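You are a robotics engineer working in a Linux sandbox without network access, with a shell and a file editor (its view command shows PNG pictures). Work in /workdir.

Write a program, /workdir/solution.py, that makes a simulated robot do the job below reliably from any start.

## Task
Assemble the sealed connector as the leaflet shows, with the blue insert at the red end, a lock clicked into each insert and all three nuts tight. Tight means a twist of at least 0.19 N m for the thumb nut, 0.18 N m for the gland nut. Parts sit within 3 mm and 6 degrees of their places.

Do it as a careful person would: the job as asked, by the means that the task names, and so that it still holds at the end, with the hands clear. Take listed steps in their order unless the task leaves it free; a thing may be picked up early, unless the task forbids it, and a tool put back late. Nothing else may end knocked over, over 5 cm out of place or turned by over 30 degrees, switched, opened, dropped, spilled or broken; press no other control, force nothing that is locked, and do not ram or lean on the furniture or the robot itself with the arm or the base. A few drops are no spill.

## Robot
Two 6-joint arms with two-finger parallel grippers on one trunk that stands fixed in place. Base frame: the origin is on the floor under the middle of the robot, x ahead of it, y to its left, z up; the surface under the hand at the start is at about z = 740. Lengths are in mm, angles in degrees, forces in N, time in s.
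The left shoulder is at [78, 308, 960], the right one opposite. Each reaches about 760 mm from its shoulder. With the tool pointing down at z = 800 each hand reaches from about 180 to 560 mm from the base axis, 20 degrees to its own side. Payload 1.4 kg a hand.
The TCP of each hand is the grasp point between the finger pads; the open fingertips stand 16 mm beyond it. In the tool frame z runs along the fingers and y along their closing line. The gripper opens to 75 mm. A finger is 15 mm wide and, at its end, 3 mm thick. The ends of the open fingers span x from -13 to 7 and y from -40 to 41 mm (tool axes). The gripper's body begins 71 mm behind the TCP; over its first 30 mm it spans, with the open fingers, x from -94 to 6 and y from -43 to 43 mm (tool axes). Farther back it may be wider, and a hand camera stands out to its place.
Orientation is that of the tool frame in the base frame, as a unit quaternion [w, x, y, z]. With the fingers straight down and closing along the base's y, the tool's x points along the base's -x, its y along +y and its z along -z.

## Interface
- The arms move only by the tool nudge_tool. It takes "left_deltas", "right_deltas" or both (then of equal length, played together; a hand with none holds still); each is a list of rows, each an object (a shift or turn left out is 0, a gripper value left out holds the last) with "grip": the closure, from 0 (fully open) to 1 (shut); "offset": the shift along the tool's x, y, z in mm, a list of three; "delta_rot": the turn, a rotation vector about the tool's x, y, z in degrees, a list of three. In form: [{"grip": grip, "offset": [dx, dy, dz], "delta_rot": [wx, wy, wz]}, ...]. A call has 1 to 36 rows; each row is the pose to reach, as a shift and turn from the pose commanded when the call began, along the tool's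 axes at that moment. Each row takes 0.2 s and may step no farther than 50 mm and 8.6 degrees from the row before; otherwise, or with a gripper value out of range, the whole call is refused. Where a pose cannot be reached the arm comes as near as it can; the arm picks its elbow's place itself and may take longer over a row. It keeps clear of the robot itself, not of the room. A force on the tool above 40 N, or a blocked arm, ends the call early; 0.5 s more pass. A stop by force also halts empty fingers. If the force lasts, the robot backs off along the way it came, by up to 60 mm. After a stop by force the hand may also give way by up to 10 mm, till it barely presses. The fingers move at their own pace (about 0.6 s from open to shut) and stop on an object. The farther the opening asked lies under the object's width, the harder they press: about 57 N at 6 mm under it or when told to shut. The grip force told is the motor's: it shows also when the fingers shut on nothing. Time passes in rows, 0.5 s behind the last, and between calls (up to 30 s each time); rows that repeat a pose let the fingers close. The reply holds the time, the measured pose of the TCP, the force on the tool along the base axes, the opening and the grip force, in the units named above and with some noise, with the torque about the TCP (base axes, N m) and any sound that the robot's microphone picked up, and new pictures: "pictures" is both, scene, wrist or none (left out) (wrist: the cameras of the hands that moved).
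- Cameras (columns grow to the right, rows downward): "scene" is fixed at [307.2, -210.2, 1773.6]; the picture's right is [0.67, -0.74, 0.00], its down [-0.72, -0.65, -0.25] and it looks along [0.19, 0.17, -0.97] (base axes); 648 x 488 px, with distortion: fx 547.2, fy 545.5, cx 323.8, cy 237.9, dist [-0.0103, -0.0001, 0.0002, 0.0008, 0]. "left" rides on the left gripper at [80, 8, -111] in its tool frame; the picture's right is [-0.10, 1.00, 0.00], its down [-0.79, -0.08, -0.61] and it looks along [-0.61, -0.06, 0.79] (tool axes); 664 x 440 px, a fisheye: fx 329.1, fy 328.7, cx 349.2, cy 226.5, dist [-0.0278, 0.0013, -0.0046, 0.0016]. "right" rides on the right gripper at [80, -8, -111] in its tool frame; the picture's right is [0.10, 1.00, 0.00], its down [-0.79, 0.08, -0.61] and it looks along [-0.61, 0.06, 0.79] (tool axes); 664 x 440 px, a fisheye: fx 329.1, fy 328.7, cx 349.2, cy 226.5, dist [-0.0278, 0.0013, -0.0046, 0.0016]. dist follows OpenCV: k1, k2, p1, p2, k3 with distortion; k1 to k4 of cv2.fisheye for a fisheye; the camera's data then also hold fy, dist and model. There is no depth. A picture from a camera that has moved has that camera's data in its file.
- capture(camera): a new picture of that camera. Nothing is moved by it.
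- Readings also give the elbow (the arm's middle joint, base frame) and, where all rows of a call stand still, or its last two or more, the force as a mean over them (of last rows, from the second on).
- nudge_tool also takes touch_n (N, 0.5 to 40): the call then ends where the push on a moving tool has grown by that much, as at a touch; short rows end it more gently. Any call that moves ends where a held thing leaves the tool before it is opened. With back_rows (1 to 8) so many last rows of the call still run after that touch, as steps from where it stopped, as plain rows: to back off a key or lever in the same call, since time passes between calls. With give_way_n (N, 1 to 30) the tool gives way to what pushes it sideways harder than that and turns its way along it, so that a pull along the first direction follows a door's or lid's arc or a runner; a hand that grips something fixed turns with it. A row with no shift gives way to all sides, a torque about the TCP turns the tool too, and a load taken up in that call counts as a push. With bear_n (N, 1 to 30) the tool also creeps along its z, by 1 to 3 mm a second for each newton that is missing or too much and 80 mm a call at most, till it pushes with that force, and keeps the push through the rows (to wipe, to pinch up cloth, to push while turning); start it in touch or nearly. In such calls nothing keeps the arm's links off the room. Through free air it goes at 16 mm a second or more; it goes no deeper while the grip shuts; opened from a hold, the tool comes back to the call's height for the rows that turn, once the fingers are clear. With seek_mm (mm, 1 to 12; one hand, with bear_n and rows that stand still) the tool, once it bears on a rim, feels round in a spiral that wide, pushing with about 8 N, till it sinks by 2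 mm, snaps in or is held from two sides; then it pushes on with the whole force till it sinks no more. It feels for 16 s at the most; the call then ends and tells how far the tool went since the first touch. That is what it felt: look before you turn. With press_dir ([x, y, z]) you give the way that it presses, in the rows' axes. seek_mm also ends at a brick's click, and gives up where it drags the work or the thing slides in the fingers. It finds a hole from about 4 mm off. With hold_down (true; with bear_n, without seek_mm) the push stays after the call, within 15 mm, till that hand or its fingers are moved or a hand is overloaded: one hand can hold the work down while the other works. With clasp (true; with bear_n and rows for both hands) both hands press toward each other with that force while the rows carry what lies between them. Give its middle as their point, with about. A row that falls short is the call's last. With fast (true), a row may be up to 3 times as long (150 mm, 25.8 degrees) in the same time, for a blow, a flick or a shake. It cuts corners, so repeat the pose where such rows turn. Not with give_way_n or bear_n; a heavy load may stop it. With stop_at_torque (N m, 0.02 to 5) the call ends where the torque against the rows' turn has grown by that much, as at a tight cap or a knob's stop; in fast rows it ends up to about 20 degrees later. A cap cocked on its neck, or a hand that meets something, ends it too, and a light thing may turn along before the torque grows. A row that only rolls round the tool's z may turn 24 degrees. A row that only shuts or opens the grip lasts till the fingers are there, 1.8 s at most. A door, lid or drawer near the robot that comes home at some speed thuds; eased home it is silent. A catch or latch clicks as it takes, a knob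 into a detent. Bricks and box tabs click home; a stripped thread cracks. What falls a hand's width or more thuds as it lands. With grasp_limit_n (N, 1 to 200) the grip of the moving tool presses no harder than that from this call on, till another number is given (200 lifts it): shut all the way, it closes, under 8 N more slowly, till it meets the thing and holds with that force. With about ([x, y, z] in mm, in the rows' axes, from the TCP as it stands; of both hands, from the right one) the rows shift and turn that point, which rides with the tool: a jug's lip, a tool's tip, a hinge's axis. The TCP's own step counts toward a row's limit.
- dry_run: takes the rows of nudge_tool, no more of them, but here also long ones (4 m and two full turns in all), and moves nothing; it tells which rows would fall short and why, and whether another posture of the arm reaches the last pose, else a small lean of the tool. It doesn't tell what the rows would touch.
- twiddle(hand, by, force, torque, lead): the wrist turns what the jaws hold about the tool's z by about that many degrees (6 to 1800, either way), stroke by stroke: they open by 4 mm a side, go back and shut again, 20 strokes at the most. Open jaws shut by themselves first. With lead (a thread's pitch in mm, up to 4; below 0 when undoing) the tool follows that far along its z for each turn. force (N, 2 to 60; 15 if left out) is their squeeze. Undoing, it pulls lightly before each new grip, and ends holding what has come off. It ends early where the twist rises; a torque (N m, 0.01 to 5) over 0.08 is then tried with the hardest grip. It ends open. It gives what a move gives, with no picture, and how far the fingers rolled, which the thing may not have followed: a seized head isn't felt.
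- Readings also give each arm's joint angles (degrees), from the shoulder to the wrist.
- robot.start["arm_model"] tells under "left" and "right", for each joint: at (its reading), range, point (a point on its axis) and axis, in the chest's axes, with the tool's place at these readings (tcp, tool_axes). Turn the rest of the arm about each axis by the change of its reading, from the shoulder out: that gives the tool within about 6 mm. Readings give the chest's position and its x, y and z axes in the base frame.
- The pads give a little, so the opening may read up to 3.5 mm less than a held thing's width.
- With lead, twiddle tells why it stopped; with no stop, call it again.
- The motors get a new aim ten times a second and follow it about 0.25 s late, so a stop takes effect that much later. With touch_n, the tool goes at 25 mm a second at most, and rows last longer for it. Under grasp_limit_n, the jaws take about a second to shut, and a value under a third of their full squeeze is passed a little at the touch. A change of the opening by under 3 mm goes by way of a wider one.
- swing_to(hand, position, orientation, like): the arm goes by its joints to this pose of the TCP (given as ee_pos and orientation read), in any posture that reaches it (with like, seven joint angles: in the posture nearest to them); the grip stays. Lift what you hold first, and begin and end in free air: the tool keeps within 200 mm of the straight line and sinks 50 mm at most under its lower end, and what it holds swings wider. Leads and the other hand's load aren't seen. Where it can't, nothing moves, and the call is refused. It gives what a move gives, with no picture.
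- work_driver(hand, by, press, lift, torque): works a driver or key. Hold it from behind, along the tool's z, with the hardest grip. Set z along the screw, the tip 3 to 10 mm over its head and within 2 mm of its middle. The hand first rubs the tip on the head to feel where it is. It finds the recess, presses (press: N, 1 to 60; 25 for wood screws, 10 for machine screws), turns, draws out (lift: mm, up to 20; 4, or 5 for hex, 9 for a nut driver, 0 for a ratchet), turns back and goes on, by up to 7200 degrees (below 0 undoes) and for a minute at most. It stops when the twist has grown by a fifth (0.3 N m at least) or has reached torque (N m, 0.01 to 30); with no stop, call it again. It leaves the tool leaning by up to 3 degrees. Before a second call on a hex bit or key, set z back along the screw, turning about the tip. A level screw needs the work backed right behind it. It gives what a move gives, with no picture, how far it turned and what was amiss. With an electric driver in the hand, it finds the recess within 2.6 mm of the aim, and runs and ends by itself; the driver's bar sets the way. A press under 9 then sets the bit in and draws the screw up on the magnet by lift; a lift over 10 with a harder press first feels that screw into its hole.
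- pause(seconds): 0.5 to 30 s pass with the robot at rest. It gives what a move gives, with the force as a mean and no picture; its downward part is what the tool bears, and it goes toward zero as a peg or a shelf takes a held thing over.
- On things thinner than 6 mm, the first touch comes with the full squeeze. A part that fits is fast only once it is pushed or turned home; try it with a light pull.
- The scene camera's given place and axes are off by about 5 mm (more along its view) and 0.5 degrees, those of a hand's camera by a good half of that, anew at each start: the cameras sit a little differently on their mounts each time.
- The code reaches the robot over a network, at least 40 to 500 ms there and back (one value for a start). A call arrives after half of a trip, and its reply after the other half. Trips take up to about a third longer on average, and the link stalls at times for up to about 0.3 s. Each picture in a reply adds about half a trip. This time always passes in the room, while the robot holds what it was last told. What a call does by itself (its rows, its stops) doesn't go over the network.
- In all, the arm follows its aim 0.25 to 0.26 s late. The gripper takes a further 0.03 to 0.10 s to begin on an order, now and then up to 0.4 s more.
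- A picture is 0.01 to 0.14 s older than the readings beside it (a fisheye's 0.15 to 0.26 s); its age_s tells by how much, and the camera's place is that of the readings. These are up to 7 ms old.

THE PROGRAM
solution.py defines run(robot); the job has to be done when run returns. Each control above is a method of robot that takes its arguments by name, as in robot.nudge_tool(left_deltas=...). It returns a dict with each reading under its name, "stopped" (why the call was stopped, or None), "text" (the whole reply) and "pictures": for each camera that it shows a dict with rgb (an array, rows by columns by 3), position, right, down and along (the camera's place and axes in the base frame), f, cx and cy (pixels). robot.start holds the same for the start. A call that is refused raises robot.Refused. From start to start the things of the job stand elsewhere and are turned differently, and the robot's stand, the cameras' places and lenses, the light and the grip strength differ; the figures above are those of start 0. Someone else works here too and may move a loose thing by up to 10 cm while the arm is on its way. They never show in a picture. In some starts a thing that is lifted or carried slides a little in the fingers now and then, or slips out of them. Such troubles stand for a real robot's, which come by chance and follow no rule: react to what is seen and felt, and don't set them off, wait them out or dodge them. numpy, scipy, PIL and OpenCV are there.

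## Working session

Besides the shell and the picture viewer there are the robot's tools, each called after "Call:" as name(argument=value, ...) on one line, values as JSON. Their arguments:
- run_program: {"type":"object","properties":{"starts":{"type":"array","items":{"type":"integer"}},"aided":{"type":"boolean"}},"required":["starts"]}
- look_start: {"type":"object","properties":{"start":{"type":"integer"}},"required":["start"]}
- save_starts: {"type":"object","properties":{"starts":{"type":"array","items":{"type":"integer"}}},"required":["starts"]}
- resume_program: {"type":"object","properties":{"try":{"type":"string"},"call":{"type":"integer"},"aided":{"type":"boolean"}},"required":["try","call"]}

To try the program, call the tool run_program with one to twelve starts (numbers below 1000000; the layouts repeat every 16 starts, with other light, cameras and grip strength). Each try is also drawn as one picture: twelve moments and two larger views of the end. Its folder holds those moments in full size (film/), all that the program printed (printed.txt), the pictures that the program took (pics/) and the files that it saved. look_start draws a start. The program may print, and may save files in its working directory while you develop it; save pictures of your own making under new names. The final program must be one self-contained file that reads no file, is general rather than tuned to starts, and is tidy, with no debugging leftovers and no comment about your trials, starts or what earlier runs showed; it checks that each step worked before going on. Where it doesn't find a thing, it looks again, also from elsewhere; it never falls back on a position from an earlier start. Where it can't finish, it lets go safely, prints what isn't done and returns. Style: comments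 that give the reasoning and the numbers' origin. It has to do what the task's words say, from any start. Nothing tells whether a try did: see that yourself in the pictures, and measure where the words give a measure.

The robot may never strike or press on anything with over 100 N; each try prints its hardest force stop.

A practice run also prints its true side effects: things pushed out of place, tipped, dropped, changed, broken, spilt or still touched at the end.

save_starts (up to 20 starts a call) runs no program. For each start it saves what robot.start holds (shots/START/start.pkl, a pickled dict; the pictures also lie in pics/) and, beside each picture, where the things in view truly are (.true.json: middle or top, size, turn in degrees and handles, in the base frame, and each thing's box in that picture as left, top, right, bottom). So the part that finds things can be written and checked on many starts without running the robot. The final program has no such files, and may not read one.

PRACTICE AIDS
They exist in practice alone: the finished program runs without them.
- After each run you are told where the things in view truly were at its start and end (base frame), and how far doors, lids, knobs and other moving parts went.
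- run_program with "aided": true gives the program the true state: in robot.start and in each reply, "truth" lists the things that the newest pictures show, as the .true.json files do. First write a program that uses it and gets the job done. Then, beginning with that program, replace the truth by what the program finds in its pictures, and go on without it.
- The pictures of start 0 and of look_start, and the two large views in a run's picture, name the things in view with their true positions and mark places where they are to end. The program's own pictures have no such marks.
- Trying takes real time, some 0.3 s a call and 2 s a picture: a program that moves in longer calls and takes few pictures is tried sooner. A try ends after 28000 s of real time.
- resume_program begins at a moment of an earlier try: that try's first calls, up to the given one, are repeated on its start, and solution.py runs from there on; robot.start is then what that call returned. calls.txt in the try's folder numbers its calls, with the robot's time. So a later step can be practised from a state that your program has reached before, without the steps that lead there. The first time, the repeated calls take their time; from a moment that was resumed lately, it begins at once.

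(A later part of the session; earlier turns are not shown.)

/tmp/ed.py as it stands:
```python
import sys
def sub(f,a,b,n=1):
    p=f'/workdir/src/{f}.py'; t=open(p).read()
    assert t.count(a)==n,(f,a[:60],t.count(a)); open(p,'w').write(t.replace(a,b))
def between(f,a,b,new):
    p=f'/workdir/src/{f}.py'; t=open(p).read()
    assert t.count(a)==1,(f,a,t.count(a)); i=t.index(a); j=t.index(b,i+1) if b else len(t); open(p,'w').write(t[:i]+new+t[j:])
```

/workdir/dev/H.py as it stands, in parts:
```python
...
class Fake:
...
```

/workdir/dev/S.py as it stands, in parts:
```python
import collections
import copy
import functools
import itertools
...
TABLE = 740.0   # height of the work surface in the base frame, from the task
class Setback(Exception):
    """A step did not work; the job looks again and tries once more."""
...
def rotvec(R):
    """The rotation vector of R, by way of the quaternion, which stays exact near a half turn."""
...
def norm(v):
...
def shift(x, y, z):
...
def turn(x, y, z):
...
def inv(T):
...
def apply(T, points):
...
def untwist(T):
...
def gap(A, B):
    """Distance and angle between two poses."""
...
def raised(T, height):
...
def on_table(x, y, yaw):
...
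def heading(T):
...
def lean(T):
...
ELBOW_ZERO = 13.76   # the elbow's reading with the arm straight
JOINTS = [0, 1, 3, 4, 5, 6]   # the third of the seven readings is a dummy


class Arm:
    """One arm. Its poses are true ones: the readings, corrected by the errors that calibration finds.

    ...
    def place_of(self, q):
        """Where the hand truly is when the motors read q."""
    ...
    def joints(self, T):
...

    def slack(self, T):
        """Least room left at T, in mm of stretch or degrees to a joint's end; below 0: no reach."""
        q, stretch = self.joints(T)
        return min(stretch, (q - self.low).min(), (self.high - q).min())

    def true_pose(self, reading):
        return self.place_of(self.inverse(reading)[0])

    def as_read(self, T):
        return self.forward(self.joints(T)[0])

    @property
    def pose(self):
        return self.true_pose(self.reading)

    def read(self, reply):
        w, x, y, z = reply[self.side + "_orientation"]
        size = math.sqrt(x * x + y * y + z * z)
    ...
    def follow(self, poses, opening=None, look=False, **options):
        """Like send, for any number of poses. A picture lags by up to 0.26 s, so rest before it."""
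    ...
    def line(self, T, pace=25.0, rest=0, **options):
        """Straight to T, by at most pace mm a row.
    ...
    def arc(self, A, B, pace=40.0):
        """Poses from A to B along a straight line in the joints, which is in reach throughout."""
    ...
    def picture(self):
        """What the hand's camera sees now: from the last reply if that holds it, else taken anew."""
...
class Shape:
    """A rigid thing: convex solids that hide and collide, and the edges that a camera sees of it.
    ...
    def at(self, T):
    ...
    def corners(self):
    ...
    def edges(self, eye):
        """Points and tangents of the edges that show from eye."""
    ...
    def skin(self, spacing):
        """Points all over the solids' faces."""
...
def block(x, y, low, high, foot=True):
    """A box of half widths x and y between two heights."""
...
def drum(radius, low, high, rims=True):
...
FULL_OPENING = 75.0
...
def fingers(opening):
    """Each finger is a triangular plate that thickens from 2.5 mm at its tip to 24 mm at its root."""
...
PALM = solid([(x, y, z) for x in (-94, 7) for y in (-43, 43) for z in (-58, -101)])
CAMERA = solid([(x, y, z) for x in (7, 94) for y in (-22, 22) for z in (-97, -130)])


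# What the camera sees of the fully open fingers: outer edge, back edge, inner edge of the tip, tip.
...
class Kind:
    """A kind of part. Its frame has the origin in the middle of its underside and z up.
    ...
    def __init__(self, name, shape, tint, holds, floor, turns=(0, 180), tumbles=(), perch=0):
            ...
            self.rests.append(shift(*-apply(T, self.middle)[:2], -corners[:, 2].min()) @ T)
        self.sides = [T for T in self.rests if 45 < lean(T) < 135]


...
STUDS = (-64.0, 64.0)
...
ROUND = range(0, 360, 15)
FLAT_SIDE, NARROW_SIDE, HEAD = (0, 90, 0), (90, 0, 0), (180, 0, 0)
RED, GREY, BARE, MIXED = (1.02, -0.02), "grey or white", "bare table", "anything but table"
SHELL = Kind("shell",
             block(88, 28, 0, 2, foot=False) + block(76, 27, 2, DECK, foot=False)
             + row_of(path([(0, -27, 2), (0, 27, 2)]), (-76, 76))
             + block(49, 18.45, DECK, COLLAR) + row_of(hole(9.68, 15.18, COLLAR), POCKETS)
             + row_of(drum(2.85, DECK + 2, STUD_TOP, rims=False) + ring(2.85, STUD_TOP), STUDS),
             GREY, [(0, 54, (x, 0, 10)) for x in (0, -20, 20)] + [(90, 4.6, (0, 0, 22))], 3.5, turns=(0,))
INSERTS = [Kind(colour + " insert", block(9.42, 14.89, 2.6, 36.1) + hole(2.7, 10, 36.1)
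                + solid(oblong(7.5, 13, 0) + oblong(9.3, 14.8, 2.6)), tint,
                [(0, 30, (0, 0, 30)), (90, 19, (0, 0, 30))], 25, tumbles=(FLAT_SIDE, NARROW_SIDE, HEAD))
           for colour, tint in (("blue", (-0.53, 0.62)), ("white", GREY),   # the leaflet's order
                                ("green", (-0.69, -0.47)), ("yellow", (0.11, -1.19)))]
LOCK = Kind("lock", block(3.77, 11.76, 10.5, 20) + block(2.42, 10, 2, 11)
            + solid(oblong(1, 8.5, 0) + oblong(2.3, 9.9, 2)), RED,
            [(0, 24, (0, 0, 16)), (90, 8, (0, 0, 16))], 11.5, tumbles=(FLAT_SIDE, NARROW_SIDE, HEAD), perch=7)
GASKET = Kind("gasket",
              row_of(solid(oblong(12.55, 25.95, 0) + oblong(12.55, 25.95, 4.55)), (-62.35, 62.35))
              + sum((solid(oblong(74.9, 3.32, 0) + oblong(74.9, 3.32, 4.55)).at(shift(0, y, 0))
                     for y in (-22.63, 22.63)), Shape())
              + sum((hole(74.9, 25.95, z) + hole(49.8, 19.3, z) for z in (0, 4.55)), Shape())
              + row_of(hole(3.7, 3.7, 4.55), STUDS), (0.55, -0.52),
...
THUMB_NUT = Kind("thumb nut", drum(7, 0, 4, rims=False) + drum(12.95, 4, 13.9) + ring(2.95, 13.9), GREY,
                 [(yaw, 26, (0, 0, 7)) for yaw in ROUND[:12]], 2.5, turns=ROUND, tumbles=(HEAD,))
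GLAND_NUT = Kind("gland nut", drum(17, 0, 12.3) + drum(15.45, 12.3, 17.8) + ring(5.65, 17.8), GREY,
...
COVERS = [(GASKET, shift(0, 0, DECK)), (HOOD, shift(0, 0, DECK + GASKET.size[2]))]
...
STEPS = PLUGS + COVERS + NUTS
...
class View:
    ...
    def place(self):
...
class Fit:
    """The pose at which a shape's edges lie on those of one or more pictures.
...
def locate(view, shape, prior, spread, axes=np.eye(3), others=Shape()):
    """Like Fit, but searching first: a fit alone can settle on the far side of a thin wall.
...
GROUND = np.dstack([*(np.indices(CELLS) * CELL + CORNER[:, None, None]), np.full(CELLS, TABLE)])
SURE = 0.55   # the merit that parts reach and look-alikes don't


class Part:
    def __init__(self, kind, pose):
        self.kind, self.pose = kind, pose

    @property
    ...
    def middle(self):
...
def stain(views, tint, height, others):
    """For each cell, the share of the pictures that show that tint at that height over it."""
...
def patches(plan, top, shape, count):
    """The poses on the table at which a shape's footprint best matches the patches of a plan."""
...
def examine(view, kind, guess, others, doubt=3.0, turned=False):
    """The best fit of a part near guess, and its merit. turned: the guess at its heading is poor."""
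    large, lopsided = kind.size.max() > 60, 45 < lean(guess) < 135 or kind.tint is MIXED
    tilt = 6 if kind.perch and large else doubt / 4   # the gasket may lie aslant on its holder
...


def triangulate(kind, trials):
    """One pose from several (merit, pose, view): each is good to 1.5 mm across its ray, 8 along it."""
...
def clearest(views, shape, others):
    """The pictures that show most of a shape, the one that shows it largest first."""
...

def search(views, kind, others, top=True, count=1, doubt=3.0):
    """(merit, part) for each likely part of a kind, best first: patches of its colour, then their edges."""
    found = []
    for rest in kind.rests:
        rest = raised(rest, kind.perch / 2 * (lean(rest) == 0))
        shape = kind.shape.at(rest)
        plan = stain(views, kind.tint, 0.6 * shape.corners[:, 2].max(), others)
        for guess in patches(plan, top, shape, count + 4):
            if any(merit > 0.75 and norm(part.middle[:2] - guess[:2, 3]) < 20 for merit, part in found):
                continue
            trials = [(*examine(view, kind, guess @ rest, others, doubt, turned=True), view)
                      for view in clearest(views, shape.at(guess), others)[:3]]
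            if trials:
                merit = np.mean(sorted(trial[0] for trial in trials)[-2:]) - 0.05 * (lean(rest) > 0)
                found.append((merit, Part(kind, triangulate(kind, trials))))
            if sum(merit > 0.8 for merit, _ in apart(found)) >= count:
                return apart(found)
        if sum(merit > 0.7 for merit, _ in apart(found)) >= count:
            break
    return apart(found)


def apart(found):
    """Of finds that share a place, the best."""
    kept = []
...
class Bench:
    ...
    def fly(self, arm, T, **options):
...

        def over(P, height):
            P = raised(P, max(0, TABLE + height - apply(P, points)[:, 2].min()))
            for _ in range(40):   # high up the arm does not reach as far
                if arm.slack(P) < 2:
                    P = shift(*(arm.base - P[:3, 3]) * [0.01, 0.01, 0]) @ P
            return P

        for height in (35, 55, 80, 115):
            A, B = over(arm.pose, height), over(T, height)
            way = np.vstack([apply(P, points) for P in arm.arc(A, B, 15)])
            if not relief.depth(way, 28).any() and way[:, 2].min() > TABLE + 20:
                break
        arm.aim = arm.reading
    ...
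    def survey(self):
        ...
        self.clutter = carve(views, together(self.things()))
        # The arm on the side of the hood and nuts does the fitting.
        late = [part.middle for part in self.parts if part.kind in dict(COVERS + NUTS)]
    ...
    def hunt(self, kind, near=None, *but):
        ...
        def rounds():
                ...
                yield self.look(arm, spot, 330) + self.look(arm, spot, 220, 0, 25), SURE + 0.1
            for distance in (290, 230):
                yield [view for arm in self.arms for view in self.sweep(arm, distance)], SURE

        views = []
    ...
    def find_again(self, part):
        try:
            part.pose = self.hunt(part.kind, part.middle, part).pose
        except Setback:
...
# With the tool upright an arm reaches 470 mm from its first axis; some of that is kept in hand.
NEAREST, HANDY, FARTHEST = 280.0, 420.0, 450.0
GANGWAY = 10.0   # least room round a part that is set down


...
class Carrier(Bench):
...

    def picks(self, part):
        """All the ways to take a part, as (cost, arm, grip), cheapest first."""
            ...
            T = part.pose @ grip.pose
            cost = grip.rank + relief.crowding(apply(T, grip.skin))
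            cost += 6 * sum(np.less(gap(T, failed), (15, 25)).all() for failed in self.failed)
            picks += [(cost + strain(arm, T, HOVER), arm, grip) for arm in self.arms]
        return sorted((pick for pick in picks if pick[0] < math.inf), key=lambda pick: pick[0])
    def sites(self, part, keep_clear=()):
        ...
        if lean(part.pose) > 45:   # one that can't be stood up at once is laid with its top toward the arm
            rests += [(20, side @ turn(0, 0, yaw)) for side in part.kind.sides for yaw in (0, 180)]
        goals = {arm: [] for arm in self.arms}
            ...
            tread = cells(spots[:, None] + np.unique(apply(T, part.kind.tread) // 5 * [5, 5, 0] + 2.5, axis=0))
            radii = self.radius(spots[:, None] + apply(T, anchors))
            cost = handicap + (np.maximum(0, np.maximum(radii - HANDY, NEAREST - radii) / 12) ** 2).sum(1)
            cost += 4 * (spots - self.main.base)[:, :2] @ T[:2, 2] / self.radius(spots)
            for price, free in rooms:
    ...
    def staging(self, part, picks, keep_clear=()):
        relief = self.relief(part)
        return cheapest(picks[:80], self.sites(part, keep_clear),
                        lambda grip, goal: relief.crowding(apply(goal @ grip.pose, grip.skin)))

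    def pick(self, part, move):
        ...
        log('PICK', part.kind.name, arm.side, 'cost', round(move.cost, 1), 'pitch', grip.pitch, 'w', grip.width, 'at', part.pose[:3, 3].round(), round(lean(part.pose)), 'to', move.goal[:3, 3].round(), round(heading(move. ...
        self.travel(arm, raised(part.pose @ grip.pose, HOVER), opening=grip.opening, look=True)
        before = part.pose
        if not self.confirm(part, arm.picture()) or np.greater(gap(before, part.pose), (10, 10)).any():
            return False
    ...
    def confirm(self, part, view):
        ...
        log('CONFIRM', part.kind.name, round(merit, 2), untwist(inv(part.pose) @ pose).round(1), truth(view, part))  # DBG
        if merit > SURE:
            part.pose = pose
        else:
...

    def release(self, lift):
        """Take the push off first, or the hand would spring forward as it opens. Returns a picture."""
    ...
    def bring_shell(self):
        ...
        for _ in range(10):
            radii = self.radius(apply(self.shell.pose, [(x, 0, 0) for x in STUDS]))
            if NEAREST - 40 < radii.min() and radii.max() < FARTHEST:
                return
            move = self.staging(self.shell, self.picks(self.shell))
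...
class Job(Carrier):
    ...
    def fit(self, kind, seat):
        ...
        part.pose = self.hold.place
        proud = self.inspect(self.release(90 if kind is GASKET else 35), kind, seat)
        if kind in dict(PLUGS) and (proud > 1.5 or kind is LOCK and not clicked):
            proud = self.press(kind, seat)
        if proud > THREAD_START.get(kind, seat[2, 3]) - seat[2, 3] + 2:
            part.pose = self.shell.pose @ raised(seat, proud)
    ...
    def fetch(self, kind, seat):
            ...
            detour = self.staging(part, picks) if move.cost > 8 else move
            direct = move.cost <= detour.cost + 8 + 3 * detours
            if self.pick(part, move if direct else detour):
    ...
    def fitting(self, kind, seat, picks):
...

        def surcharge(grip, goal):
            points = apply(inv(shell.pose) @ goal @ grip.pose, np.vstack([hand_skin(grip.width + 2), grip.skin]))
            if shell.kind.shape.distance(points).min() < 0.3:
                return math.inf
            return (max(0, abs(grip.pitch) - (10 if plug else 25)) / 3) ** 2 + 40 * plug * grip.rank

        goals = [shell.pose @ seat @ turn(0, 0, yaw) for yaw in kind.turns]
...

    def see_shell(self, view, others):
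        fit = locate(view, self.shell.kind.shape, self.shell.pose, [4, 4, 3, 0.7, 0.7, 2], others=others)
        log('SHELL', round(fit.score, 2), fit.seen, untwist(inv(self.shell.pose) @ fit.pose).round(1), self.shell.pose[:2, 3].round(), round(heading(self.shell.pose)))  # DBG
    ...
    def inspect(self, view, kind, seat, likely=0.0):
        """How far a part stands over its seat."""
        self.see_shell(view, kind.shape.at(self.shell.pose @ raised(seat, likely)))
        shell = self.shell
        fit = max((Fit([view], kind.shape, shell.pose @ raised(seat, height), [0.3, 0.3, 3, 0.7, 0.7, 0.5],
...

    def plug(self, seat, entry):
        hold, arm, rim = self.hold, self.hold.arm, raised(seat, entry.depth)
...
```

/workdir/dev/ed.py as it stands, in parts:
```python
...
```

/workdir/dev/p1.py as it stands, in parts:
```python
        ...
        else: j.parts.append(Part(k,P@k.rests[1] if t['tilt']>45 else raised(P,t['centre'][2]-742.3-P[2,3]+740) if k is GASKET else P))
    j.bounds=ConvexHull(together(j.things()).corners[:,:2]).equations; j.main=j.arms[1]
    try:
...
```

```bash
cd /workdir/dev; export OMP_NUM_THREADS=1; python - <<'E'
from ed import *
# --- arm
between('b_arm','    def slack(','    def true_pose','''    def slack(self, T):
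        """Least room left at T: mm of stretch or to the robot, degrees to a joint's end."""
        q, stretch = self.joints(T)
        slack = min(stretch, (q - self.low).min(), (self.high - q).min())
        if T[0, 3] > 400:
            return slack
        x, y, z = apply(T, HAND_BULK).T
        return min(slack, np.maximum(x - STAND[0], z - STAND[1]).min(),
                   np.hypot(x - self.base[0], y - self.base[1]).min() - COLUMN)

    def within_reach(self, T):
        """T or a pose near it: drawn in where the arm is too short, and off the joints' ends."""
        while self.joints(T)[1] < 2 and norm((self.base - T[:3, 3])[:2]) > 250:
            T = shift(*(self.base - T[:3, 3]) * [0.01, 0.01, 0]) @ T
        return self.place_of(np.clip(self.joints(T)[0], self.low + 2, self.high - 2))

''')
sub('b_arm','JOINTS = [0, 1, 3, 4, 5, 6]   # the third of the seven readings is a dummy\n','''JOINTS = [0, 1, 3, 4, 5, 6]   # the third of the seven readings is a dummy
# What dry_run keeps the hand out of: the front (x) and top (z) of the robot's stand, and the
# radius of an arm's own foot.
STAND, COLUMN = (168.0, 880.0), 70.0
''')
sub('c_model','''for z in (-97, -130)])

''','''for z in (-97, -130)])
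HAND_BULK = np.vstack([(PALM + CAMERA).skin(30), fingers(FULL_OPENING).corners])
''')
# --- parts
sub('d_parts','[(0, 54, (x, 0, 10)) for x in (0, -20, 20)] + [(90, 4.6, (0, 0, 22))], 3.5','[(0, 56, (x, 0, 10)) for x in (0, -20, 20)] + [(90, 4.6, (0, 0, 22))], 4.5')
sub('d_parts','25, tumbles=(FLAT_SIDE, NARROW_SIDE, HEAD))','25, tumbles=(FLAT_SIDE, NARROW_SIDE))')
between('d_parts','LOCK = Kind','GASKET =','''LOCK = Kind("lock", block(3.77, 11.76, 10.5, 20) + block(2.42, 10, 2.4, 11, foot=False)
            + drum(2.4, -10, 10, rims=False).at(shift(0, 0, 2.4) @ turn(90, 0, 0)), RED,
            [(0, 24, (0, 0, 16)), (90, 8, (0, 0, 16))], 11.5, tumbles=(FLAT_SIDE,), perch=7)
''')
sub('d_parts',', turns=ROUND, tumbles=(HEAD,))',', turns=ROUND)',2)
sub('d_parts','FLAT_SIDE, NARROW_SIDE, HEAD = (0, 90, 0), (90, 0, 0), (180, 0, 0)','FLAT_SIDE, NARROW_SIDE = (0, 90, 0), (90, 0, 0)')
sub('d_parts','''        self.sides = [T for T in self.rests if 45 < lean(T) < 135]
''','')
sub('j_carry','part.kind.sides','part.kind.rests[1:]')
# --- search
between('g_find','def search(','def apart','''def search(views, kind, others, top=True, count=1, doubt=3.0):
    """(merit, part) for each likely part of a kind, best first: patches of its colour, then their edges."""
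    found = []
    for rest in kind.rests:
        perch = kind.perch * (lean(rest) == 0)
        rest = raised(rest, perch / 2)
        shape = kind.shape.at(rest)
        plan = stain(views, kind.tint, 0.6 * shape.corners[:, 2].max(), others)
        for guess in patches(plan, top, shape, count + 4):
            if any(merit > CERTAIN and norm(part.middle[:2] - guess[:2, 3]) < 20 for merit, part in found):
                continue
            trials = [(*examine(view, kind, guess @ rest, others, doubt, turned=True), view)
                      for view in clearest(views, shape.at(guess), others)[:3]]
            if trials:
                part = Part(kind, triangulate(kind, trials))
                afloat = abs(part.pose[2, 3] - TABLE - rest[2, 3]) - perch / 2 - 1.3 * doubt
                merit = np.mean(sorted(trial[0] for trial in trials)[-2:]) - 0.02 * np.clip(afloat, 0, 5)
                found.append((merit, part))
            if sum(merit > CERTAIN for merit, _ in apart(found)) >= count:
                return apart(found)
    return apart(found)


''')
sub('g_find','SURE = 0.55   # the merit that parts reach and look-alikes don\'t\n','''# Merits: other things stay under the first, a part taken the wrong way up mostly under the
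# second in a close picture, and always under the third.
SURE, CLEAR, CERTAIN = 0.55, 0.72, 0.85
''')
sub('g_find','''        self.kind, self.pose = kind, pose
''','''        self.kind, self.pose, self.doubted = kind, pose, False
''')
sub('g_find','45 < lean(guess) < 135 or','lean(guess) > 45 or')
# --- fly, survey
between('i_look','        def over(P, height):','        for height in','''        def over(P, height):
            P = raised(P, max(0, TABLE + height - apply(P, points)[:, 2].min()))
            return P if arm.slack(P) > 2 else arm.within_reach(P)

''')
sub('i_look','''            way = np.vstack([apply(P, points) for P in arm.arc(A, B, 15)])
            if not relief.depth(way, 28).any() and way[:, 2].min() > TABLE + 20:
''','''            poses = arm.arc(A, B, 15)
            way = np.vstack([apply(P, points) for P in poses])
            if (not relief.depth(way, 28).any() and way[:, 2].min() > TABLE + 20
                    and min(map(arm.slack, poses)) > 0):
''')
sub('i_look','for height in (35, 55, 80, 115):','for height in (35, 55, 80, 115, 140):')
sub('i_look','''        # The arm on the side''','''        for kind in dict(STEPS):   # what is missed now could be knocked over later
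            if sum(part.kind is kind for part in self.parts) < sum(k is kind for k, _ in STEPS):
                with contextlib.suppress(Setback):
                    self.parts.append(self.hunt(kind))
        # The arm on the side''')
sub('a_geom','import copy\n','import contextlib\nimport copy\n')
sub('i_look','''            for distance in (290, 230):
                yield [view for arm in self.arms for view in self.sweep(arm, distance)], SURE
''','''            yield [view for arm in self.arms for view in self.sweep(arm, self.chance.uniform(230, 290))], SURE
''')
sub('i_look','part.pose = self.hunt(part.kind, part.middle, part).pose','part.pose, part.doubted = self.hunt(part.kind, part.middle, part).pose, True')
# --- carry
sub('j_carry','''            cost += 6 * sum(np.less(gap(T, failed), (15, 25)).all() for failed in self.failed)
''','')
sub('j_carry','cost = grip.rank + relief.crowding(apply(T, grip.skin))','cost = grip.rank + relief.crowding(apply(T, grip.skin)) + self.ill_luck(T)')
sub('j_carry','''    def picks(self, part):''','''    def ill_luck(self, T):
        """A tool pose that has failed before is tried again only if there is nothing better."""
        return 6 * sum(np.less(gap(T, failed), (15, 25)).all() for failed in self.failed)

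    def remoteness(self, points):
        """By how far points miss the zone in which the main arm works freely with the tool upright."""
        radii = self.radius(points)
        return np.maximum.reduce([0 * radii, radii - HANDY, NEAREST - radii, FOREMOST - points[..., 0]])

    def picks(self, part):''')
sub('j_carry','''NEAREST, HANDY, FARTHEST = 280.0, 420.0, 450.0
''','''NEAREST, HANDY, FARTHEST = 280.0, 420.0, 450.0
FOREMOST = STAND[0] + 140   # the camera stands out by 94 mm, and farther when the hand leans
''')
sub('j_carry','''            radii = self.radius(spots[:, None] + apply(T, anchors))
            cost = handicap + (np.maximum(0, np.maximum(radii - HANDY, NEAREST - radii) / 12) ** 2).sum(1)
''','''            remote = self.remoteness(spots[:, None] + apply(T, anchors))
            cost = handicap + ((remote / 12) ** 2 + 99 * (remote > FARTHEST - HANDY - 5)).sum(1)
''')
sub('j_carry','''            radii = self.radius(apply(self.shell.pose, [(x, 0, 0) for x in STUDS]))
            if NEAREST - 40 < radii.min() and radii.max() < FARTHEST:
''','''            if self.remoteness(apply(self.shell.pose, [(x, 0, 0) for x in STUDS])).max() < FARTHEST - HANDY:
''')
sub('j_carry','''        return cheapest(picks[:80], self.sites(part, keep_clear),
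                        lambda grip, goal: relief.crowding(apply(goal @ grip.pose, grip.skin)))
''','''
        def surcharge(grip, goal):
            return relief.crowding(apply(goal @ grip.pose, grip.skin)) + self.ill_luck(goal @ grip.pose)

        return cheapest(picks[:80], self.sites(part, keep_clear), surcharge)
''')
sub('j_carry','''        self.travel(arm, raised(part.pose @ grip.pose, HOVER), opening=grip.opening, look=True)
        before = part.pose
''','''        self.failed.append(part.pose @ grip.pose)
        self.travel(arm, raised(part.pose @ grip.pose, HOVER), opening=grip.opening, look=True)
        self.failed.pop()
        before = part.pose
''')
between('j_carry','        if merit > SURE:\n            part.pose = pose','    def release','''        there = merit > (SURE if part.doubted or part is self.shell else CLEAR)
        if there:
            part.pose, part.doubted = pose, False
        else:
            self.find_again(part)
        return there

    def watch(self, view):
        """Measure how the held part sits in the fingers: it may have slid, or be gone.

        Seen end on, a part shows its tilt poorly. So a slide counts only if it fits clearly better.
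        """
        hold = self.hold
        shape, guess, axes = hold.part.kind.shape, view.hand @ hold.pose, view.hand[:3, :3]
        still = locate(view, shape, guess, [1.2, 0.7, 1.2, 0.7, 1.2, 0.7], axes)
        slid = locate(view, shape, guess, [3, 1, 3, 1, 6, 1], axes)
        fit = slid if slid.score > still.score + 0.1 else still
        log('HAND', round(still.score, 2), round(slid.score, 2), fit.seen, (apply(inv(view.hand) @ fit.pose, fit.pivot) - apply(hold.pose, fit.pivot)).round(1), rotvec(inv(view.hand) @ fit.pose @ inv(hold.pose)).round(1), hold.arm.opening)  # DBG
        if not hold.firm or fit.score < 0.4:
            raise Setback(f"the {hold.part.kind.name} has slipped")
        hold.pose = inv(view.hand) @ fit.pose

    def put(self, goal):
        hold, arm = self.hold, self.hold.arm
        self.failed.append(hold.tool(goal))
        self.travel(arm, hold.tool(raised(goal, 40)), look=True)
        self.watch(arm.picture())
        for height, pace in ((22, 9), (10, 6), (5, 3)):
            if not arm.line(hold.tool(raised(goal, height)), pace) or hold.place[2, 3] > goal[2, 3] + height + 4.5:
                self.clutter = np.maximum(self.clutter, 45 * np.float32(heights(hold.part.kind.shape.at(goal)) > 0))
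                raise Setback(f"the place for the {hold.part.kind.name} is not free")
        # The table's height is known to some 2 mm; the soft joints take up the rest.
        arm.follow([hold.tool(raised(goal, z)) for z in (3, 1.5, 0, -1.5, -3, -4, -4)])
        hold.part.pose = shift(*(hold.place - goal)[:2, 3], 0) @ goal
        log('PUT', untwist(inv(goal) @ hold.place).round(1), arm.force.round(1))  # DBG
        self.failed.pop()
        self.confirm(hold.part, self.release(HOVER))

''')
# --- job
between('k_job','    def see_shell','    def plug','''    def see_shell(self, view, others=Shape(), added=Shape()):
        shape = self.shell.kind.shape + added
        fit = locate(view, shape, self.shell.pose, [4, 4, 3, 0.7, 0.7, 2], others=others)
        log('SHELL', round(fit.score, 2), fit.seen, untwist(inv(self.shell.pose) @ fit.pose).round(1), self.shell.pose[:2, 3].round(), round(heading(self.shell.pose)))  # DBG
        if fit.score < 0.5:
            raise Setback("the shell is not where it was")
        self.shell.pose = fit.pose

    def measure(self):
        """Part and shell in one picture: the arm's errors drop out of the way from one to the other."""
        view = self.hold.arm.picture()
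        self.watch(view)
        self.see_shell(view, self.load(self.hold.arm).at(view.hand))

    def inspect(self, view, kind, seat, likely=0.0):
        """How far a part stands over its seat. It may hide the shell, so both are first fitted as one."""
        self.see_shell(view, added=kind.shape.at(raised(seat, likely)))
        shell = self.shell
        fit = max((Fit([view], kind.shape, shell.pose @ raised(seat, height), [0.3, 0.3, 3, 0.7, 0.7, 0.5],
                       axes=shell.pose[:3, :3], others=shell.shape, windows=(3.5, 2.5, 2, 1.5))
                   for height in range(0, 18, 3)), key=lambda fit: fit.score)
        proud = (inv(shell.pose @ seat) @ fit.pose)[2, 3]
        log('INSPECT', kind.name, round(fit.score, 2), fit.seen, untwist(inv(shell.pose @ seat) @ fit.pose).round(1), truth(view, Part(kind, fit.pose)))  # DBG
        if fit.score < 0.45:
            raise Setback(f"the {kind.name} is not at its seat")
        return proud

''')
sub('k_job','''        proud = self.inspect(self.release(90 if kind is GASKET else 35), kind, seat)
''','''        loose = THREAD_START.get(kind, seat[2, 3]) - seat[2, 3]
        proud = self.inspect(self.release(90 if kind in dict(COVERS) else 35), kind, seat, loose)
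''')
sub('k_job','if proud > THREAD_START.get(kind, seat[2, 3]) - seat[2, 3] + 2:','if proud > loose + 2:')
sub('k_job','(10 if plug else 25)) / 3) ** 2','(10 if plug else 25)) / 4) ** 2')
sub('k_job','direct = move.cost <= detour.cost + 8 + 3 * detours','direct = move.cost <= detour.cost + 8 + 3 * detours + 10 * (kind is LOCK)   # a lock may topple')
E
sed -i 's/j.bounds=ConvexHull(together(j.things()).corners\[:,:2\]).equations;/j.top=(GROUND[...,0]>min(245,together(j.things()).corners[:,0].min()-3))\&(GROUND[...,1]>min(-280,together(j.things()).corners[:,1].min()-3));/' p1.py
(python p1.py 0 1 2 3 4 5 6 7 > /tmp/o1 2>&1 &  python p1.py 8 9 10 11 12 13 14 15 > /tmp/o2 2>&1; wait); cat /tmp/o1 /tmp/o2 | cut -c1-260
```

```text
Traceback (most recent call last):
  File "/workdir/dev/p1.py", line 26, in <module>
    j.fetch(k,seat); j.parts.remove(j.hold.part); j.hold=None; j.join(k,seat)
    ~~~~~~~^^^^^^^^
  File "/workdir/dev/S.py", line 1594, in fetch
    self.bring_shell()
    ~~~~~~~~~~~~~~~~^^
  File "/workdir/dev/S.py", line 1452, in bring_shell
    move = self.staging(self.shell, self.picks(self.shell))
  File "/workdir/dev/S.py", line 1368, in staging
    return cheapest(picks[:80], self.sites(part, keep_clear),
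  File "/workdir/dev/S.py", line 1151, in cheapest
    total = cost + extra + strain(arm, goal @ grip.pose, 70)
                           ~~~~~~^^^^^^^^^^^^^^^^^^^^^^^^^^^
  File "/workdir/dev/S.py", line 1131, in strain
    slack = arm.slack(T) if T[2, 2] <= STEEP else 0
            ~~~~~~~~~^^^
  File "/workdir/dev/S.py", line 183, in slack
    x, y, z = apply(T, HAND_BULK).T
                       ^^^^^^^^^
NameError: name 'HAND_BULK' is not defined
Traceback (most recent call last):
  File "/workdir/dev/p1.py", line 26, in <module>
    j.fetch(k,seat); j.parts.remove(j.hold.part); j.hold=None; j.join(k,seat)
    ~~~~~~~^^^^^^^^
  File "/workdir/dev/S.py", line 1594, in fetch
    self.bring_shell()
    ~~~~~~~~~~~~~~~~^^
  File "/workdir/dev/S.py", line 1452, in bring_shell
    move = self.staging(self.shell, self.picks(self.shell))
  File "/workdir/dev/S.py", line 1368, in staging
    return cheapest(picks[:80], self.sites(part, keep_clear),
  File "/workdir/dev/S.py", line 1151, in cheapest
    total = cost + extra + strain(arm, goal @ grip.pose, 70)
                           ~~~~~~^^^^^^^^^^^^^^^^^^^^^^^^^^^
  File "/workdir/dev/S.py", line 1131, in strain
    slack = arm.slack(T) if T[2, 2] <= STEEP else 0
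            ~~~~~~~~~^^^
  File "/workdir/dev/S.py", line 183, in slack
    x, y, z = apply(T, HAND_BULK).T
                       ^^^^^^^^^
NameError: name 'HAND_BULK' is not definedTraceback (most recent call last):
  File "<stdin>", line 25, in <module>
  File "/workdir/dev/ed.py", line 4, in sub
    assert t.count(a)==n,(f,a[:60],t.count(a)); open(p,'w').write(t.replace(a,b))
           ^^^^^^^^^^^^^
AssertionError: ('c_model', 'for z in (-97, -130)])\n\n', 0)
```

```bash
cd /workdir; grep -n "CAMERA =" -A3 src/c_model.py; grep -n "CAMERA =" src/*.py; grep -c "within_reach\|STAND" src/b_arm.py; grep -n "CERTAIN\|ill_luck\|HEAD" src/*.py | cut -c1-90; tail -3 src/c_model.py; head -5 src/d_parts.py
```

```text
src/d_parts.py:17:CAMERA = solid([(x, y, z) for x in (7, 94) for y in (-22, 22) for z in (-97, -130)])
3
src/d_parts.py:57:FLAT_SIDE, NARROW_SIDE, HEAD = (0, 90, 0), (90, 0, 0), (180, 0, 0)
src/d_parts.py:68:                [(0, 30, (0, 0, 30)), (90, 19, (0, 0, 30))], 25, tumbles
src/d_parts.py:73:            [(0, 24, (0, 0, 16)), (90, 8, (0, 0, 16))], 11.5, tumbles=(F
src/d_parts.py:86:                 [(yaw, 26, (0, 0, 7)) for yaw in ROUND[:12]], 2.5, turn
src/d_parts.py:88:                 [(yaw, 34, (0, 0, 7)) for yaw in ROUND[:12]], 2.5, turn
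def row_of(shape, places):
    return sum((shape.at(shift(x, 0, 0)) for x in places), Shape())


# The hand in its tool frame, from the task's figures and from the fingers' outline in pictures.
FULL_OPENING = 75.0
PAD = np.array([1.0, 0.0, 10.0])   # middle of the fingers' ends, 6 mm from the tip and from either side
```

```bash
cd /workdir/dev; export OMP_NUM_THREADS=1; cp -r ../src /tmp/src_bak; cat > /tmp/edit1.py <<'E'
from ed import *
sub('d_parts','''for z in (-97, -130)])
''','''for z in (-97, -130)])
HAND_BULK = np.vstack([(PALM + CAMERA).skin(30), fingers(FULL_OPENING).corners])
''')
# --- parts
sub('d_parts','[(0, 54, (x, 0, 10)) for x in (0, -20, 20)] + [(90, 4.6, (0, 0, 22))], 3.5','[(0, 56, (x, 0, 10)) for x in (0, -20, 20)] + [(90, 4.6, (0, 0, 22))], 4.5')
sub('d_parts','25, tumbles=(FLAT_SIDE, NARROW_SIDE, HEAD))','25, tumbles=(FLAT_SIDE, NARROW_SIDE))')
between('d_parts','LOCK = Kind','GASKET =','''LOCK = Kind("lock", block(3.77, 11.76, 10.5, 20) + block(2.42, 10, 2.4, 11, foot=False)
            + drum(2.4, -10, 10, rims=False).at(shift(0, 0, 2.4) @ turn(90, 0, 0)), RED,
            [(0, 24, (0, 0, 16)), (90, 8, (0, 0, 16))], 11.5, tumbles=(FLAT_SIDE,), perch=7)
''')
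sub('d_parts',', turns=ROUND, tumbles=(HEAD,))',', turns=ROUND)',2)
sub('d_parts','FLAT_SIDE, NARROW_SIDE, HEAD = (0, 90, 0), (90, 0, 0), (180, 0, 0)','FLAT_SIDE, NARROW_SIDE = (0, 90, 0), (90, 0, 0)')
sub('d_parts','''        self.sides = [T for T in self.rests if 45 < lean(T) < 135]
''','')
sub('j_carry','part.kind.sides','part.kind.rests[1:]')
# --- search
between('g_find','def search(','def apart','''def search(views, kind, others, top=True, count=1, doubt=3.0):
    """(merit, part) for each likely part of a kind, best first: patches of its colour, then their edges."""
    found = []
    for rest in kind.rests:
        perch = kind.perch * (lean(rest) == 0)
        rest = raised(rest, perch / 2)
        shape = kind.shape.at(rest)
        plan = stain(views, kind.tint, 0.6 * shape.corners[:, 2].max(), others)
        for guess in patches(plan, top, shape, count + 4):
            if any(merit > CERTAIN and norm(part.middle[:2] - guess[:2, 3]) < 20 for merit, part in found):
                continue
            trials = [(*examine(view, kind, guess @ rest, others, doubt, turned=True), view)
                      for view in clearest(views, shape.at(guess), others)[:3]]
            if trials:
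                part = Part(kind, triangulate(kind, trials))
                afloat = abs(part.pose[2, 3] - TABLE - rest[2, 3]) - perch / 2 - 1.3 * doubt
                merit = np.mean(sorted(trial[0] for trial in trials)[-2:]) - 0.02 * np.clip(afloat, 0, 5)
                found.append((merit, part))
            if sum(merit > CERTAIN for merit, _ in apart(found)) >= count:
                return apart(found)
    return apart(found)


''')
sub('g_find','SURE = 0.55   # the merit that parts reach and look-alikes don\'t\n','''# Merits: other things stay under the first, a part taken the wrong way up mostly under the
# second in a close picture, and always under the third.
SURE, CLEAR, CERTAIN = 0.55, 0.72, 0.85
''')
sub('g_find','''        self.kind, self.pose = kind, pose
''','''        self.kind, self.pose, self.doubted = kind, pose, False
''')
sub('g_find','45 < lean(guess) < 135 or','lean(guess) > 45 or')
# --- fly, survey
between('i_look','        def over(P, height):','        for height in','''        def over(P, height):
            P = raised(P, max(0, TABLE + height - apply(P, points)[:, 2].min()))
            return P if arm.slack(P) > 2 else arm.within_reach(P)

''')
sub('i_look','''            way = np.vstack([apply(P, points) for P in arm.arc(A, B, 15)])
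            if not relief.depth(way, 28).any() and way[:, 2].min() > TABLE + 20:
''','''            poses = arm.arc(A, B, 15)
            way = np.vstack([apply(P, points) for P in poses])
            if (not relief.depth(way, 28).any() and way[:, 2].min() > TABLE + 20
                    and min(map(arm.slack, poses)) > 0):
''')
sub('i_look','for height in (35, 55, 80, 115):','for height in (35, 55, 80, 115, 140):')
sub('i_look','''        # The arm on the side''','''        for kind in dict(STEPS):   # what is missed now could be knocked over later
            if sum(part.kind is kind for part in self.parts) < sum(k is kind for k, _ in STEPS):
                with contextlib.suppress(Setback):
                    self.parts.append(self.hunt(kind))
        # The arm on the side''')
sub('a_geom','import copy\n','import contextlib\nimport copy\n')
sub('i_look','''            for distance in (290, 230):
                yield [view for arm in self.arms for view in self.sweep(arm, distance)], SURE
''','''            yield [view for arm in self.arms for view in self.sweep(arm, self.chance.uniform(230, 290))], SURE
''')
sub('i_look','part.pose = self.hunt(part.kind, part.middle, part).pose','part.pose, part.doubted = self.hunt(part.kind, part.middle, part).pose, True')
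E
cat > /tmp/edit2.py <<'E'
from ed import *
sub('j_carry','''            cost += 6 * sum(np.less(gap(T, failed), (15, 25)).all() for failed in self.failed)
''','')
sub('j_carry','cost = grip.rank + relief.crowding(apply(T, grip.skin))','cost = grip.rank + relief.crowding(apply(T, grip.skin)) + self.ill_luck(T)')
sub('j_carry','''    def picks(self, part):''','''    def ill_luck(self, T):
        """A tool pose that has failed before is tried again only if there is nothing better."""
        return 6 * sum(np.less(gap(T, failed), (15, 25)).all() for failed in self.failed)

    def remoteness(self, points):
        """By how far points miss the zone in which the main arm works freely with the tool upright."""
        radii = self.radius(points)
        return np.maximum.reduce([0 * radii, radii - HANDY, NEAREST - radii, FOREMOST - points[..., 0]])

    def picks(self, part):''')
sub('j_carry','''NEAREST, HANDY, FARTHEST = 280.0, 420.0, 450.0
''','''NEAREST, HANDY, FARTHEST = 280.0, 420.0, 450.0
FOREMOST = STAND[0] + 140   # the camera stands out by 94 mm, and farther when the hand leans
''')
sub('j_carry','''            radii = self.radius(spots[:, None] + apply(T, anchors))
            cost = handicap + (np.maximum(0, np.maximum(radii - HANDY, NEAREST - radii) / 12) ** 2).sum(1)
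''','''            remote = self.remoteness(spots[:, None] + apply(T, anchors))
            cost = handicap + ((remote / 12) ** 2 + 99 * (remote > FARTHEST - HANDY - 5)).sum(1)
''')
sub('j_carry','''            radii = self.radius(apply(self.shell.pose, [(x, 0, 0) for x in STUDS]))
            if NEAREST - 40 < radii.min() and radii.max() < FARTHEST:
''','''            if self.remoteness(apply(self.shell.pose, [(x, 0, 0) for x in STUDS])).max() < FARTHEST - HANDY:
''')
sub('j_carry','''        return cheapest(picks[:80], self.sites(part, keep_clear),
                        lambda grip, goal: relief.crowding(apply(goal @ grip.pose, grip.skin)))
''','''
        def surcharge(grip, goal):
            return relief.crowding(apply(goal @ grip.pose, grip.skin)) + self.ill_luck(goal @ grip.pose)

        return cheapest(picks[:80], self.sites(part, keep_clear), surcharge)
''')
sub('j_carry','''        self.travel(arm, raised(part.pose @ grip.pose, HOVER), opening=grip.opening, look=True)
        before = part.pose
''','''        self.failed.append(part.pose @ grip.pose)
        self.travel(arm, raised(part.pose @ grip.pose, HOVER), opening=grip.opening, look=True)
        self.failed.pop()
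        before = part.pose
''')
between('j_carry','        if merit > SURE:\n            part.pose = pose','    def release','''        there = merit > (SURE if part.doubted or part is self.shell else CLEAR)
        if there:
            part.pose, part.doubted = pose, False
        else:
            self.find_again(part)
        return there

    def watch(self, view):
        """Measure how the held part sits in the fingers: it may have slid, or be gone.

        Seen end on, a part shows its tilt poorly. So a slide counts only if it fits clearly better.
        """
        hold = self.hold
        shape, guess, axes = hold.part.kind.shape, view.hand @ hold.pose, view.hand[:3, :3]
        still = locate(view, shape, guess, [1.2, 0.7, 1.2, 0.7, 1.2, 0.7], axes)
        slid = locate(view, shape, guess, [3, 1, 3, 1, 6, 1], axes)
        fit = slid if slid.score > still.score + 0.1 else still
        log('HAND', round(still.score, 2), round(slid.score, 2), fit.seen, (apply(inv(view.hand) @ fit.pose, fit.pivot) - apply(hold.pose, fit.pivot)).round(1), rotvec(inv(view.hand) @ fit.pose @ inv(hold.pose)).round(1), hold.arm.opening)  # DBG
        if not hold.firm or fit.score < 0.4:
            raise Setback(f"the {hold.part.kind.name} has slipped")
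        hold.pose = inv(view.hand) @ fit.pose

    def put(self, goal):
        hold, arm = self.hold, self.hold.arm
        self.failed.append(hold.tool(goal))
        self.travel(arm, hold.tool(raised(goal, 40)), look=True)
        self.watch(arm.picture())
        for height, pace in ((22, 9), (10, 6), (5, 3)):
            if not arm.line(hold.tool(raised(goal, height)), pace) or hold.place[2, 3] > goal[2, 3] + height + 4.5:
                self.clutter = np.maximum(self.clutter, 45 * np.float32(heights(hold.part.kind.shape.at(goal)) > 0))
                raise Setback(f"the place for the {hold.part.kind.name} is not free")
        # The table's height is known to some 2 mm; the soft joints take up the rest.
        arm.follow([hold.tool(raised(goal, z)) for z in (3, 1.5, 0, -1.5, -3, -4, -4)])
        hold.part.pose = shift(*(hold.place - goal)[:2, 3], 0) @ goal
        log('PUT', untwist(inv(goal) @ hold.place).round(1), arm.force.round(1))  # DBG
        self.failed.pop()
        self.confirm(hold.part, self.release(HOVER))

''')
sub('k_job','''    def see_shell(self, view, others):
        fit = locate(view, self.shell.kind.shape, self.shell.pose,''','''    def see_shell(self, view, others=Shape(), added=Shape()):
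        fit = locate(view, self.shell.kind.shape + added, self.shell.pose,''')
sub('k_job','''        """How far a part stands over its seat."""
        self.see_shell(view, kind.shape.at(self.shell.pose @ raised(seat, likely)))
''','''        """How far a part stands over its seat. It may hide the shell, so both are first fitted as one."""
        self.see_shell(view, added=kind.shape.at(raised(seat, likely)))
''')
sub('k_job','''        proud = self.inspect(self.release(90 if kind is GASKET else 35), kind, seat)
''','''        loose = THREAD_START.get(kind, seat[2, 3]) - seat[2, 3]
        proud = self.inspect(self.release(90 if kind in dict(COVERS) else 35), kind, seat, loose)
''')
sub('k_job','if proud > THREAD_START.get(kind, seat[2, 3]) - seat[2, 3] + 2:','if proud > loose + 2:')
sub('k_job','(10 if plug else 25)) / 3) ** 2','(10 if plug else 25)) / 4) ** 2')
sub('k_job','direct = move.cost <= detour.cost + 8 + 3 * detours','direct = move.cost <= detour.cost + 8 + 3 * detours + 10 * (kind is LOCK)   # a lock may topple')
E
PYTHONPATH=. python /tmp/edit1.py && PYTHONPATH=. python /tmp/edit2.py && echo edits ok && grep -c "j.top" p1.py &&
(python p1.py 0 1 2 3 4 5 6 7 > /tmp/o1 2>&1 &  sleep 2; python p1.py 8 9 10 11 12 13 14 15 > /tmp/o2 2>&1; wait) && cat /tmp/o1 /tmp/o2 | cut -c1-260
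```

```text
edits ok
1
0 she:r25w56c8>(300,-60) blu:l55w30c13>(360,-10) blu:r10w30c1 gre:l45w19c8>(360,-10) gre:r10w30c3 yel:r10w30c2 loc:l10w24c6 loc:l10w24c6 loc:l15w24c8 loc:l-45w24c7>(360,0) gas:r25w52c12 thu:r10w26c1 6
1 she:r25w56c5>(380,-200) blu:l25w19c4>(310,-70) whi:r-10w30c5 gre:l10w30c2>(310,-70) yel:l10w30c2>(310,-70) loc:l5w24c1>(310,-70) loc:l10w24c1>(310,-70) loc:l30w8c4>(300,-60) loc:l10w24c1>(310,-70) gas:r15w52c31 hoo:r10w52c2 thu:r10w26c1 thu:r10w26c1 7
2 she:r25w56c7>(430,-220) blu:l15w30c3>(300,50) blu:r10w30c1 gre:l25w30c3>(330,0) yel:r15w30c4 loc:r10w24c2 loc:r15w24c4 loc:l10w24c1>(310,30) loc:l35w24c4>(350,-10) loc:r10w24c1 gas:r5w52c10 hoo:r10w52c2 gla:r10w34c2 6
3 she:r20w56c4>(320,-30) blu:l35w19c5>(380,-30) blu:r10w30c1 whi:r10w30c2 gre:l30w19c5>(380,-30) gre:r10w30c1 yel:l10w30c6 loc:l10w24c5 loc:l5w24c6 loc:l0w24c9 loc:l25w8c3>(380,-30) loc:r10w24c1 gas:r25w52c4 hoo:r15w52c2 thu:r10w26c2 5
4 she:r15w56c8>(450,-160) blu:l20w30c4>(300,40) whi:l5w19c4>(300,50) gre:l25w19c4>(300,-10) yel:l10w19c4>(300,50) loc:l45w24c8>(300,-80) loc:l5w24c3>(300,10) loc:l25w8c4>(300,-20) loc:l100w24c19>(307,-63) loc:r-85w24c18>(330,-227) loc:r-90w24c17>(330,-227) loc
5 she:r15w56c5>(370,-160) blu:l30w30c5>(400,-70) whi:r30w30c3>(410,-70) gre:l30w30c5>(400,-70) yel:l15w30c3>(400,-70) loc:l15w24c8 loc:l20w24c14 loc:l15w24c3>(400,-50) loc:l15w24c3>(400,-50) hoo:r20w52c2 thu:r-15w26c3 6
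6 thu:r5w26c2>(300,20) she:r20w56c11>(420,-180) blu:l15w19c4>(300,-30) whi:r10w30c2 gre:l25w19c5>(300,-30) loc:r25w24c19 loc:l5w24c3>(300,-50) loc:l5w24c3>(300,-50) hoo:r15w52c2 thu:r15w26c2 thu:r10w26c1 gla:r-10w34c2 8
7 thu:r10w26c2>(440,-220) she:r15w56c2>(400,-160) blu:r35w19c6>(350,-120) blu:r10w30c1 whi:l15w19c5>(410,-50) whi:r10w30c1 gre:l15w30c5>(310,-110) yel:r10w30c3 loc:r10w24c2 loc:l10w24c3>(310,-110) loc:l10w24c3>(310,-110) loc:l30w8c6>(410,-50) loc:r10w24c1 hoo:
8 she:r30w56c5>(310,-150) blu:l15w30c4>(370,-70) whi:r15w30c4 gre:l10w30c7 yel:l10w30c7 loc:r20w24c9 loc:l15w24c11 loc:l15w24c8 loc:l25w24c21 hoo:r15w52c2 thu:r10w26c1 thu:r10w26c1 6
9 thu:r5w26c1>(350,-170) she:r20w56c8>(420,-130) blu:r20w30c9 whi:l15w30c4>(300,50) whi:r10w30c2 gre:l40w30c7>(300,40) gre:r10w30c2 yel:r10w30c2 loc:r35w24c5>(480,-240) loc:l0w24c3>(300,50) loc:l0w24c6>(300,50) loc:l30w8c5>(300,50) hoo:r15w52c2 thu:r-10w26c2 g
10 she:r10w56c2>(380,-90) blu:l10w30c1>(310,40) blu:r10w30c2 whi:r-10w30c4 gre:r35w30c4>(310,40) gre:r10w30c1 yel:r10w30c1 loc:r10w24c2 loc:r10w24c2 loc:l10w24c7 loc:l15w24c8 gas:r15w52c2 hoo:r10w52c2 thu:r10w26c2 gla:r-10w34c3 5
11 she:r10w56c8>(440,-110) blu:r20w30c9 whi:r-10w30c3 gre:l20w19c3>(350,10) loc:r10w24c2 loc:l15w24c2>(310,30) loc:l10w24c1>(310,30) gas:r0w52c10 hoo:r10w52c2 thu:r-10w26c3 thu:r-20w26c3 6
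12 she:r25w5c7>(420,-190) blu:l35w19c5>(300,50) whi:r10w30c2 gre:r15w30c3 yel:l10w30c2>(310,40) loc:r10w24c2 loc:l10w24c1>(310,40) loc:r10w24c1 loc:l20w24c2>(310,40) loc:r10w24c1 loc:l35w24c5>(310,40) loc:r10w24c1 gas:r10w52c23 hoo:r15w52c2 thu:r10w26c2 6
13 she:r20w56c7>(410,-230) blu:l40w30c6>(350,-70) blu:r10w30c1 gre:r35w30c4>(410,-140) yel:l10w30c3>(350,-70) loc:r25w24c17 loc:l10w24c2>(350,-70) loc:r10w24c1 loc:l10w24c2>(350,-70) loc:l10w24c2>(350,-70) gas:r10w52c13 hoo:r30w22c6 thu:r10w26c2 6
14 she:r20w56c8>(410,-160) blu:l30w30c7>(400,-40) blu:r10w30c2 gre:l20w30c6>(400,-40) gre:r10w30c1 yel:r15w30c4 loc:r25w24c22 loc:l5w24c4>(320,20) loc:l30w24c6>(400,-40) loc:r10w24c2 loc:l20w8c5>(320,20) hoo:r15w52c2 thu:r10w26c2 gla:r-10w34c2 6
15 she:r10w56c4>(450,-150) blu:r20w30c11 whi:r-10w30c5 gre:l25w30c5>(300,-110) yel:l5w30c3>(300,-40) loc:l0w24c2>(300,-40) loc:l5w24c3>(300,-70) loc:l5w24c3>(300,-80) gas:r15w52c13 hoo:r50w52c12>(290,70) thu:r10w26c2 thu:r25w26c3 7
```

```bash
cd /workdir/dev; export OMP_NUM_THREADS=1; python - <<'E'
from ed import *
sub('j_carry','''        return cheapest(picks[:80], self.sites(part, keep_clear), surcharge)
''','''        steep = [pick for pick in picks[80:] if abs(pick[2].pitch) < 55]   # only these stand a part up
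        return cheapest(picks[:80] + steep[:40], self.sites(part, keep_clear), surcharge)
''')
E
python p1.py 4 0 | cut -c1-700; cat > /tmp/t.py <<'E'
import sys; sys.argv=sys.argv[:1]
from p1 import *
j=Dry(Fake(pickle.load(open(f'/workdir/shots/4/start.pkl','rb')))); j.out=[]; j.top=(GROUND[...,0]>245)&(GROUND[...,1]>-280); j.main=j.arms[1]
j.shell=Part(SHELL,on_table(430,-160,60))
for x,y in((330,-60),(531,239),(620,100),(300,200),(560,-40)):
  o=[]
  for yaw in range(0,360,45):
    p=Part(LOCK,on_table(x,y,yaw)@LOCK.rests[1]); j.parts=[p]
    m=j.staging(p,j.picks(p)); o.append(f'{m.arm.side[0]}{m.grip.pitch}c{m.cost:.0f}{"U" if lean(m.goal)<5 else "L"}')
  print(x,y,o)
E
PYTHONPATH=. python /tmp/t.py
```

```text
4 she:r15w56c8>(450,-160) blu:l20w30c4>(300,40) whi:l5w19c4>(300,50) gre:l25w19c4>(300,-10) yel:l10w19c4>(300,50) loc:l45w24c8>(300,-80) loc:l5w24c3>(300,10) loc:l25w8c4>(300,-20) loc:l100w24c19>(307,-63) loc:r-85w24c18>(330,-227) loc:r-90w24c17>(330,-227) loc:r-90w24c17>(330,-227) loc:r-90w24c17>(330,-227) loc:r-90w24c17>(330,-227) loc:r-90w24c17>(330,-227) loc:r-90w24c17>(330,-227) loc:r-90w24c17>(330,-227) loc:r-90w24c17>(330,-227) FAIL no good grip on the lock was found 8
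0 she:r25w56c8>(300,-60) blu:l55w30c13>(360,-10) blu:r10w30c1 gre:l45w19c8>(360,-10) gre:r10w30c3 yel:r10w30c2 loc:l10w24c6 loc:l10w24c6 loc:l15w24c8 loc:l-45w24c7>(360,0) gas:r25w52c12 thu:r10w26c1 6Traceback (most recent call last):
  File "/tmp/t.py", line 2, in <module>
    from p1 import *
  File "/workdir/dev/p1.py", line 2, in <module>
    from d4 import *
  File "/workdir/dev/d4.py", line 1, in <module>
    from d2 import *
  File "/workdir/dev/d2.py", line 1, in <module>
    from H import *
  File "/workdir/dev/H.py", line 5, in <module>
    import S
  File "/workdir/dev/S.py", line 8, in <module>
    import cv2
ModuleNotFoundError: No module named 'cv2'
```

```bash
cd /workdir/dev; export OMP_NUM_THREADS=1; cp /tmp/t.py t1.py; cat >> t1.py <<'E'
p=Part(LOCK,on_table(330,-227,200)@LOCK.rests[1]); j.parts=[p]
pk=j.picks(p); print(len(pk),[(round(c,1),a.side[0],g.pitch) for c,a,g in pk if abs(g.pitch)<60])
E
python t1.py
```

```text
330 -60 ['l95c17L', 'l45c6U', 'l-45c6U', 'r45c6U', 'l45c9U', 'r-45c6U', 'r-45c6U', 'r-60c9U']
531 239 ['l100c18L', 'l100c18L', 'l50c6U', 'l-45c6U', 'l-45c6U', 'l-45c6U', 'l-60c9U', 'l100c18L']Traceback (most recent call last):
  File "/workdir/dev/t1.py", line 9, in <module>
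    m=j.staging(p,j.picks(p)); o.append(f'{m.arm.side[0]}{m.grip.pitch}c{m.cost:.0f}{"U" if lean(m.goal)<5 else "L"}')
                                           ^^^^^^^^^^
AttributeError: 'NoneType' object has no attribute 'side'
```

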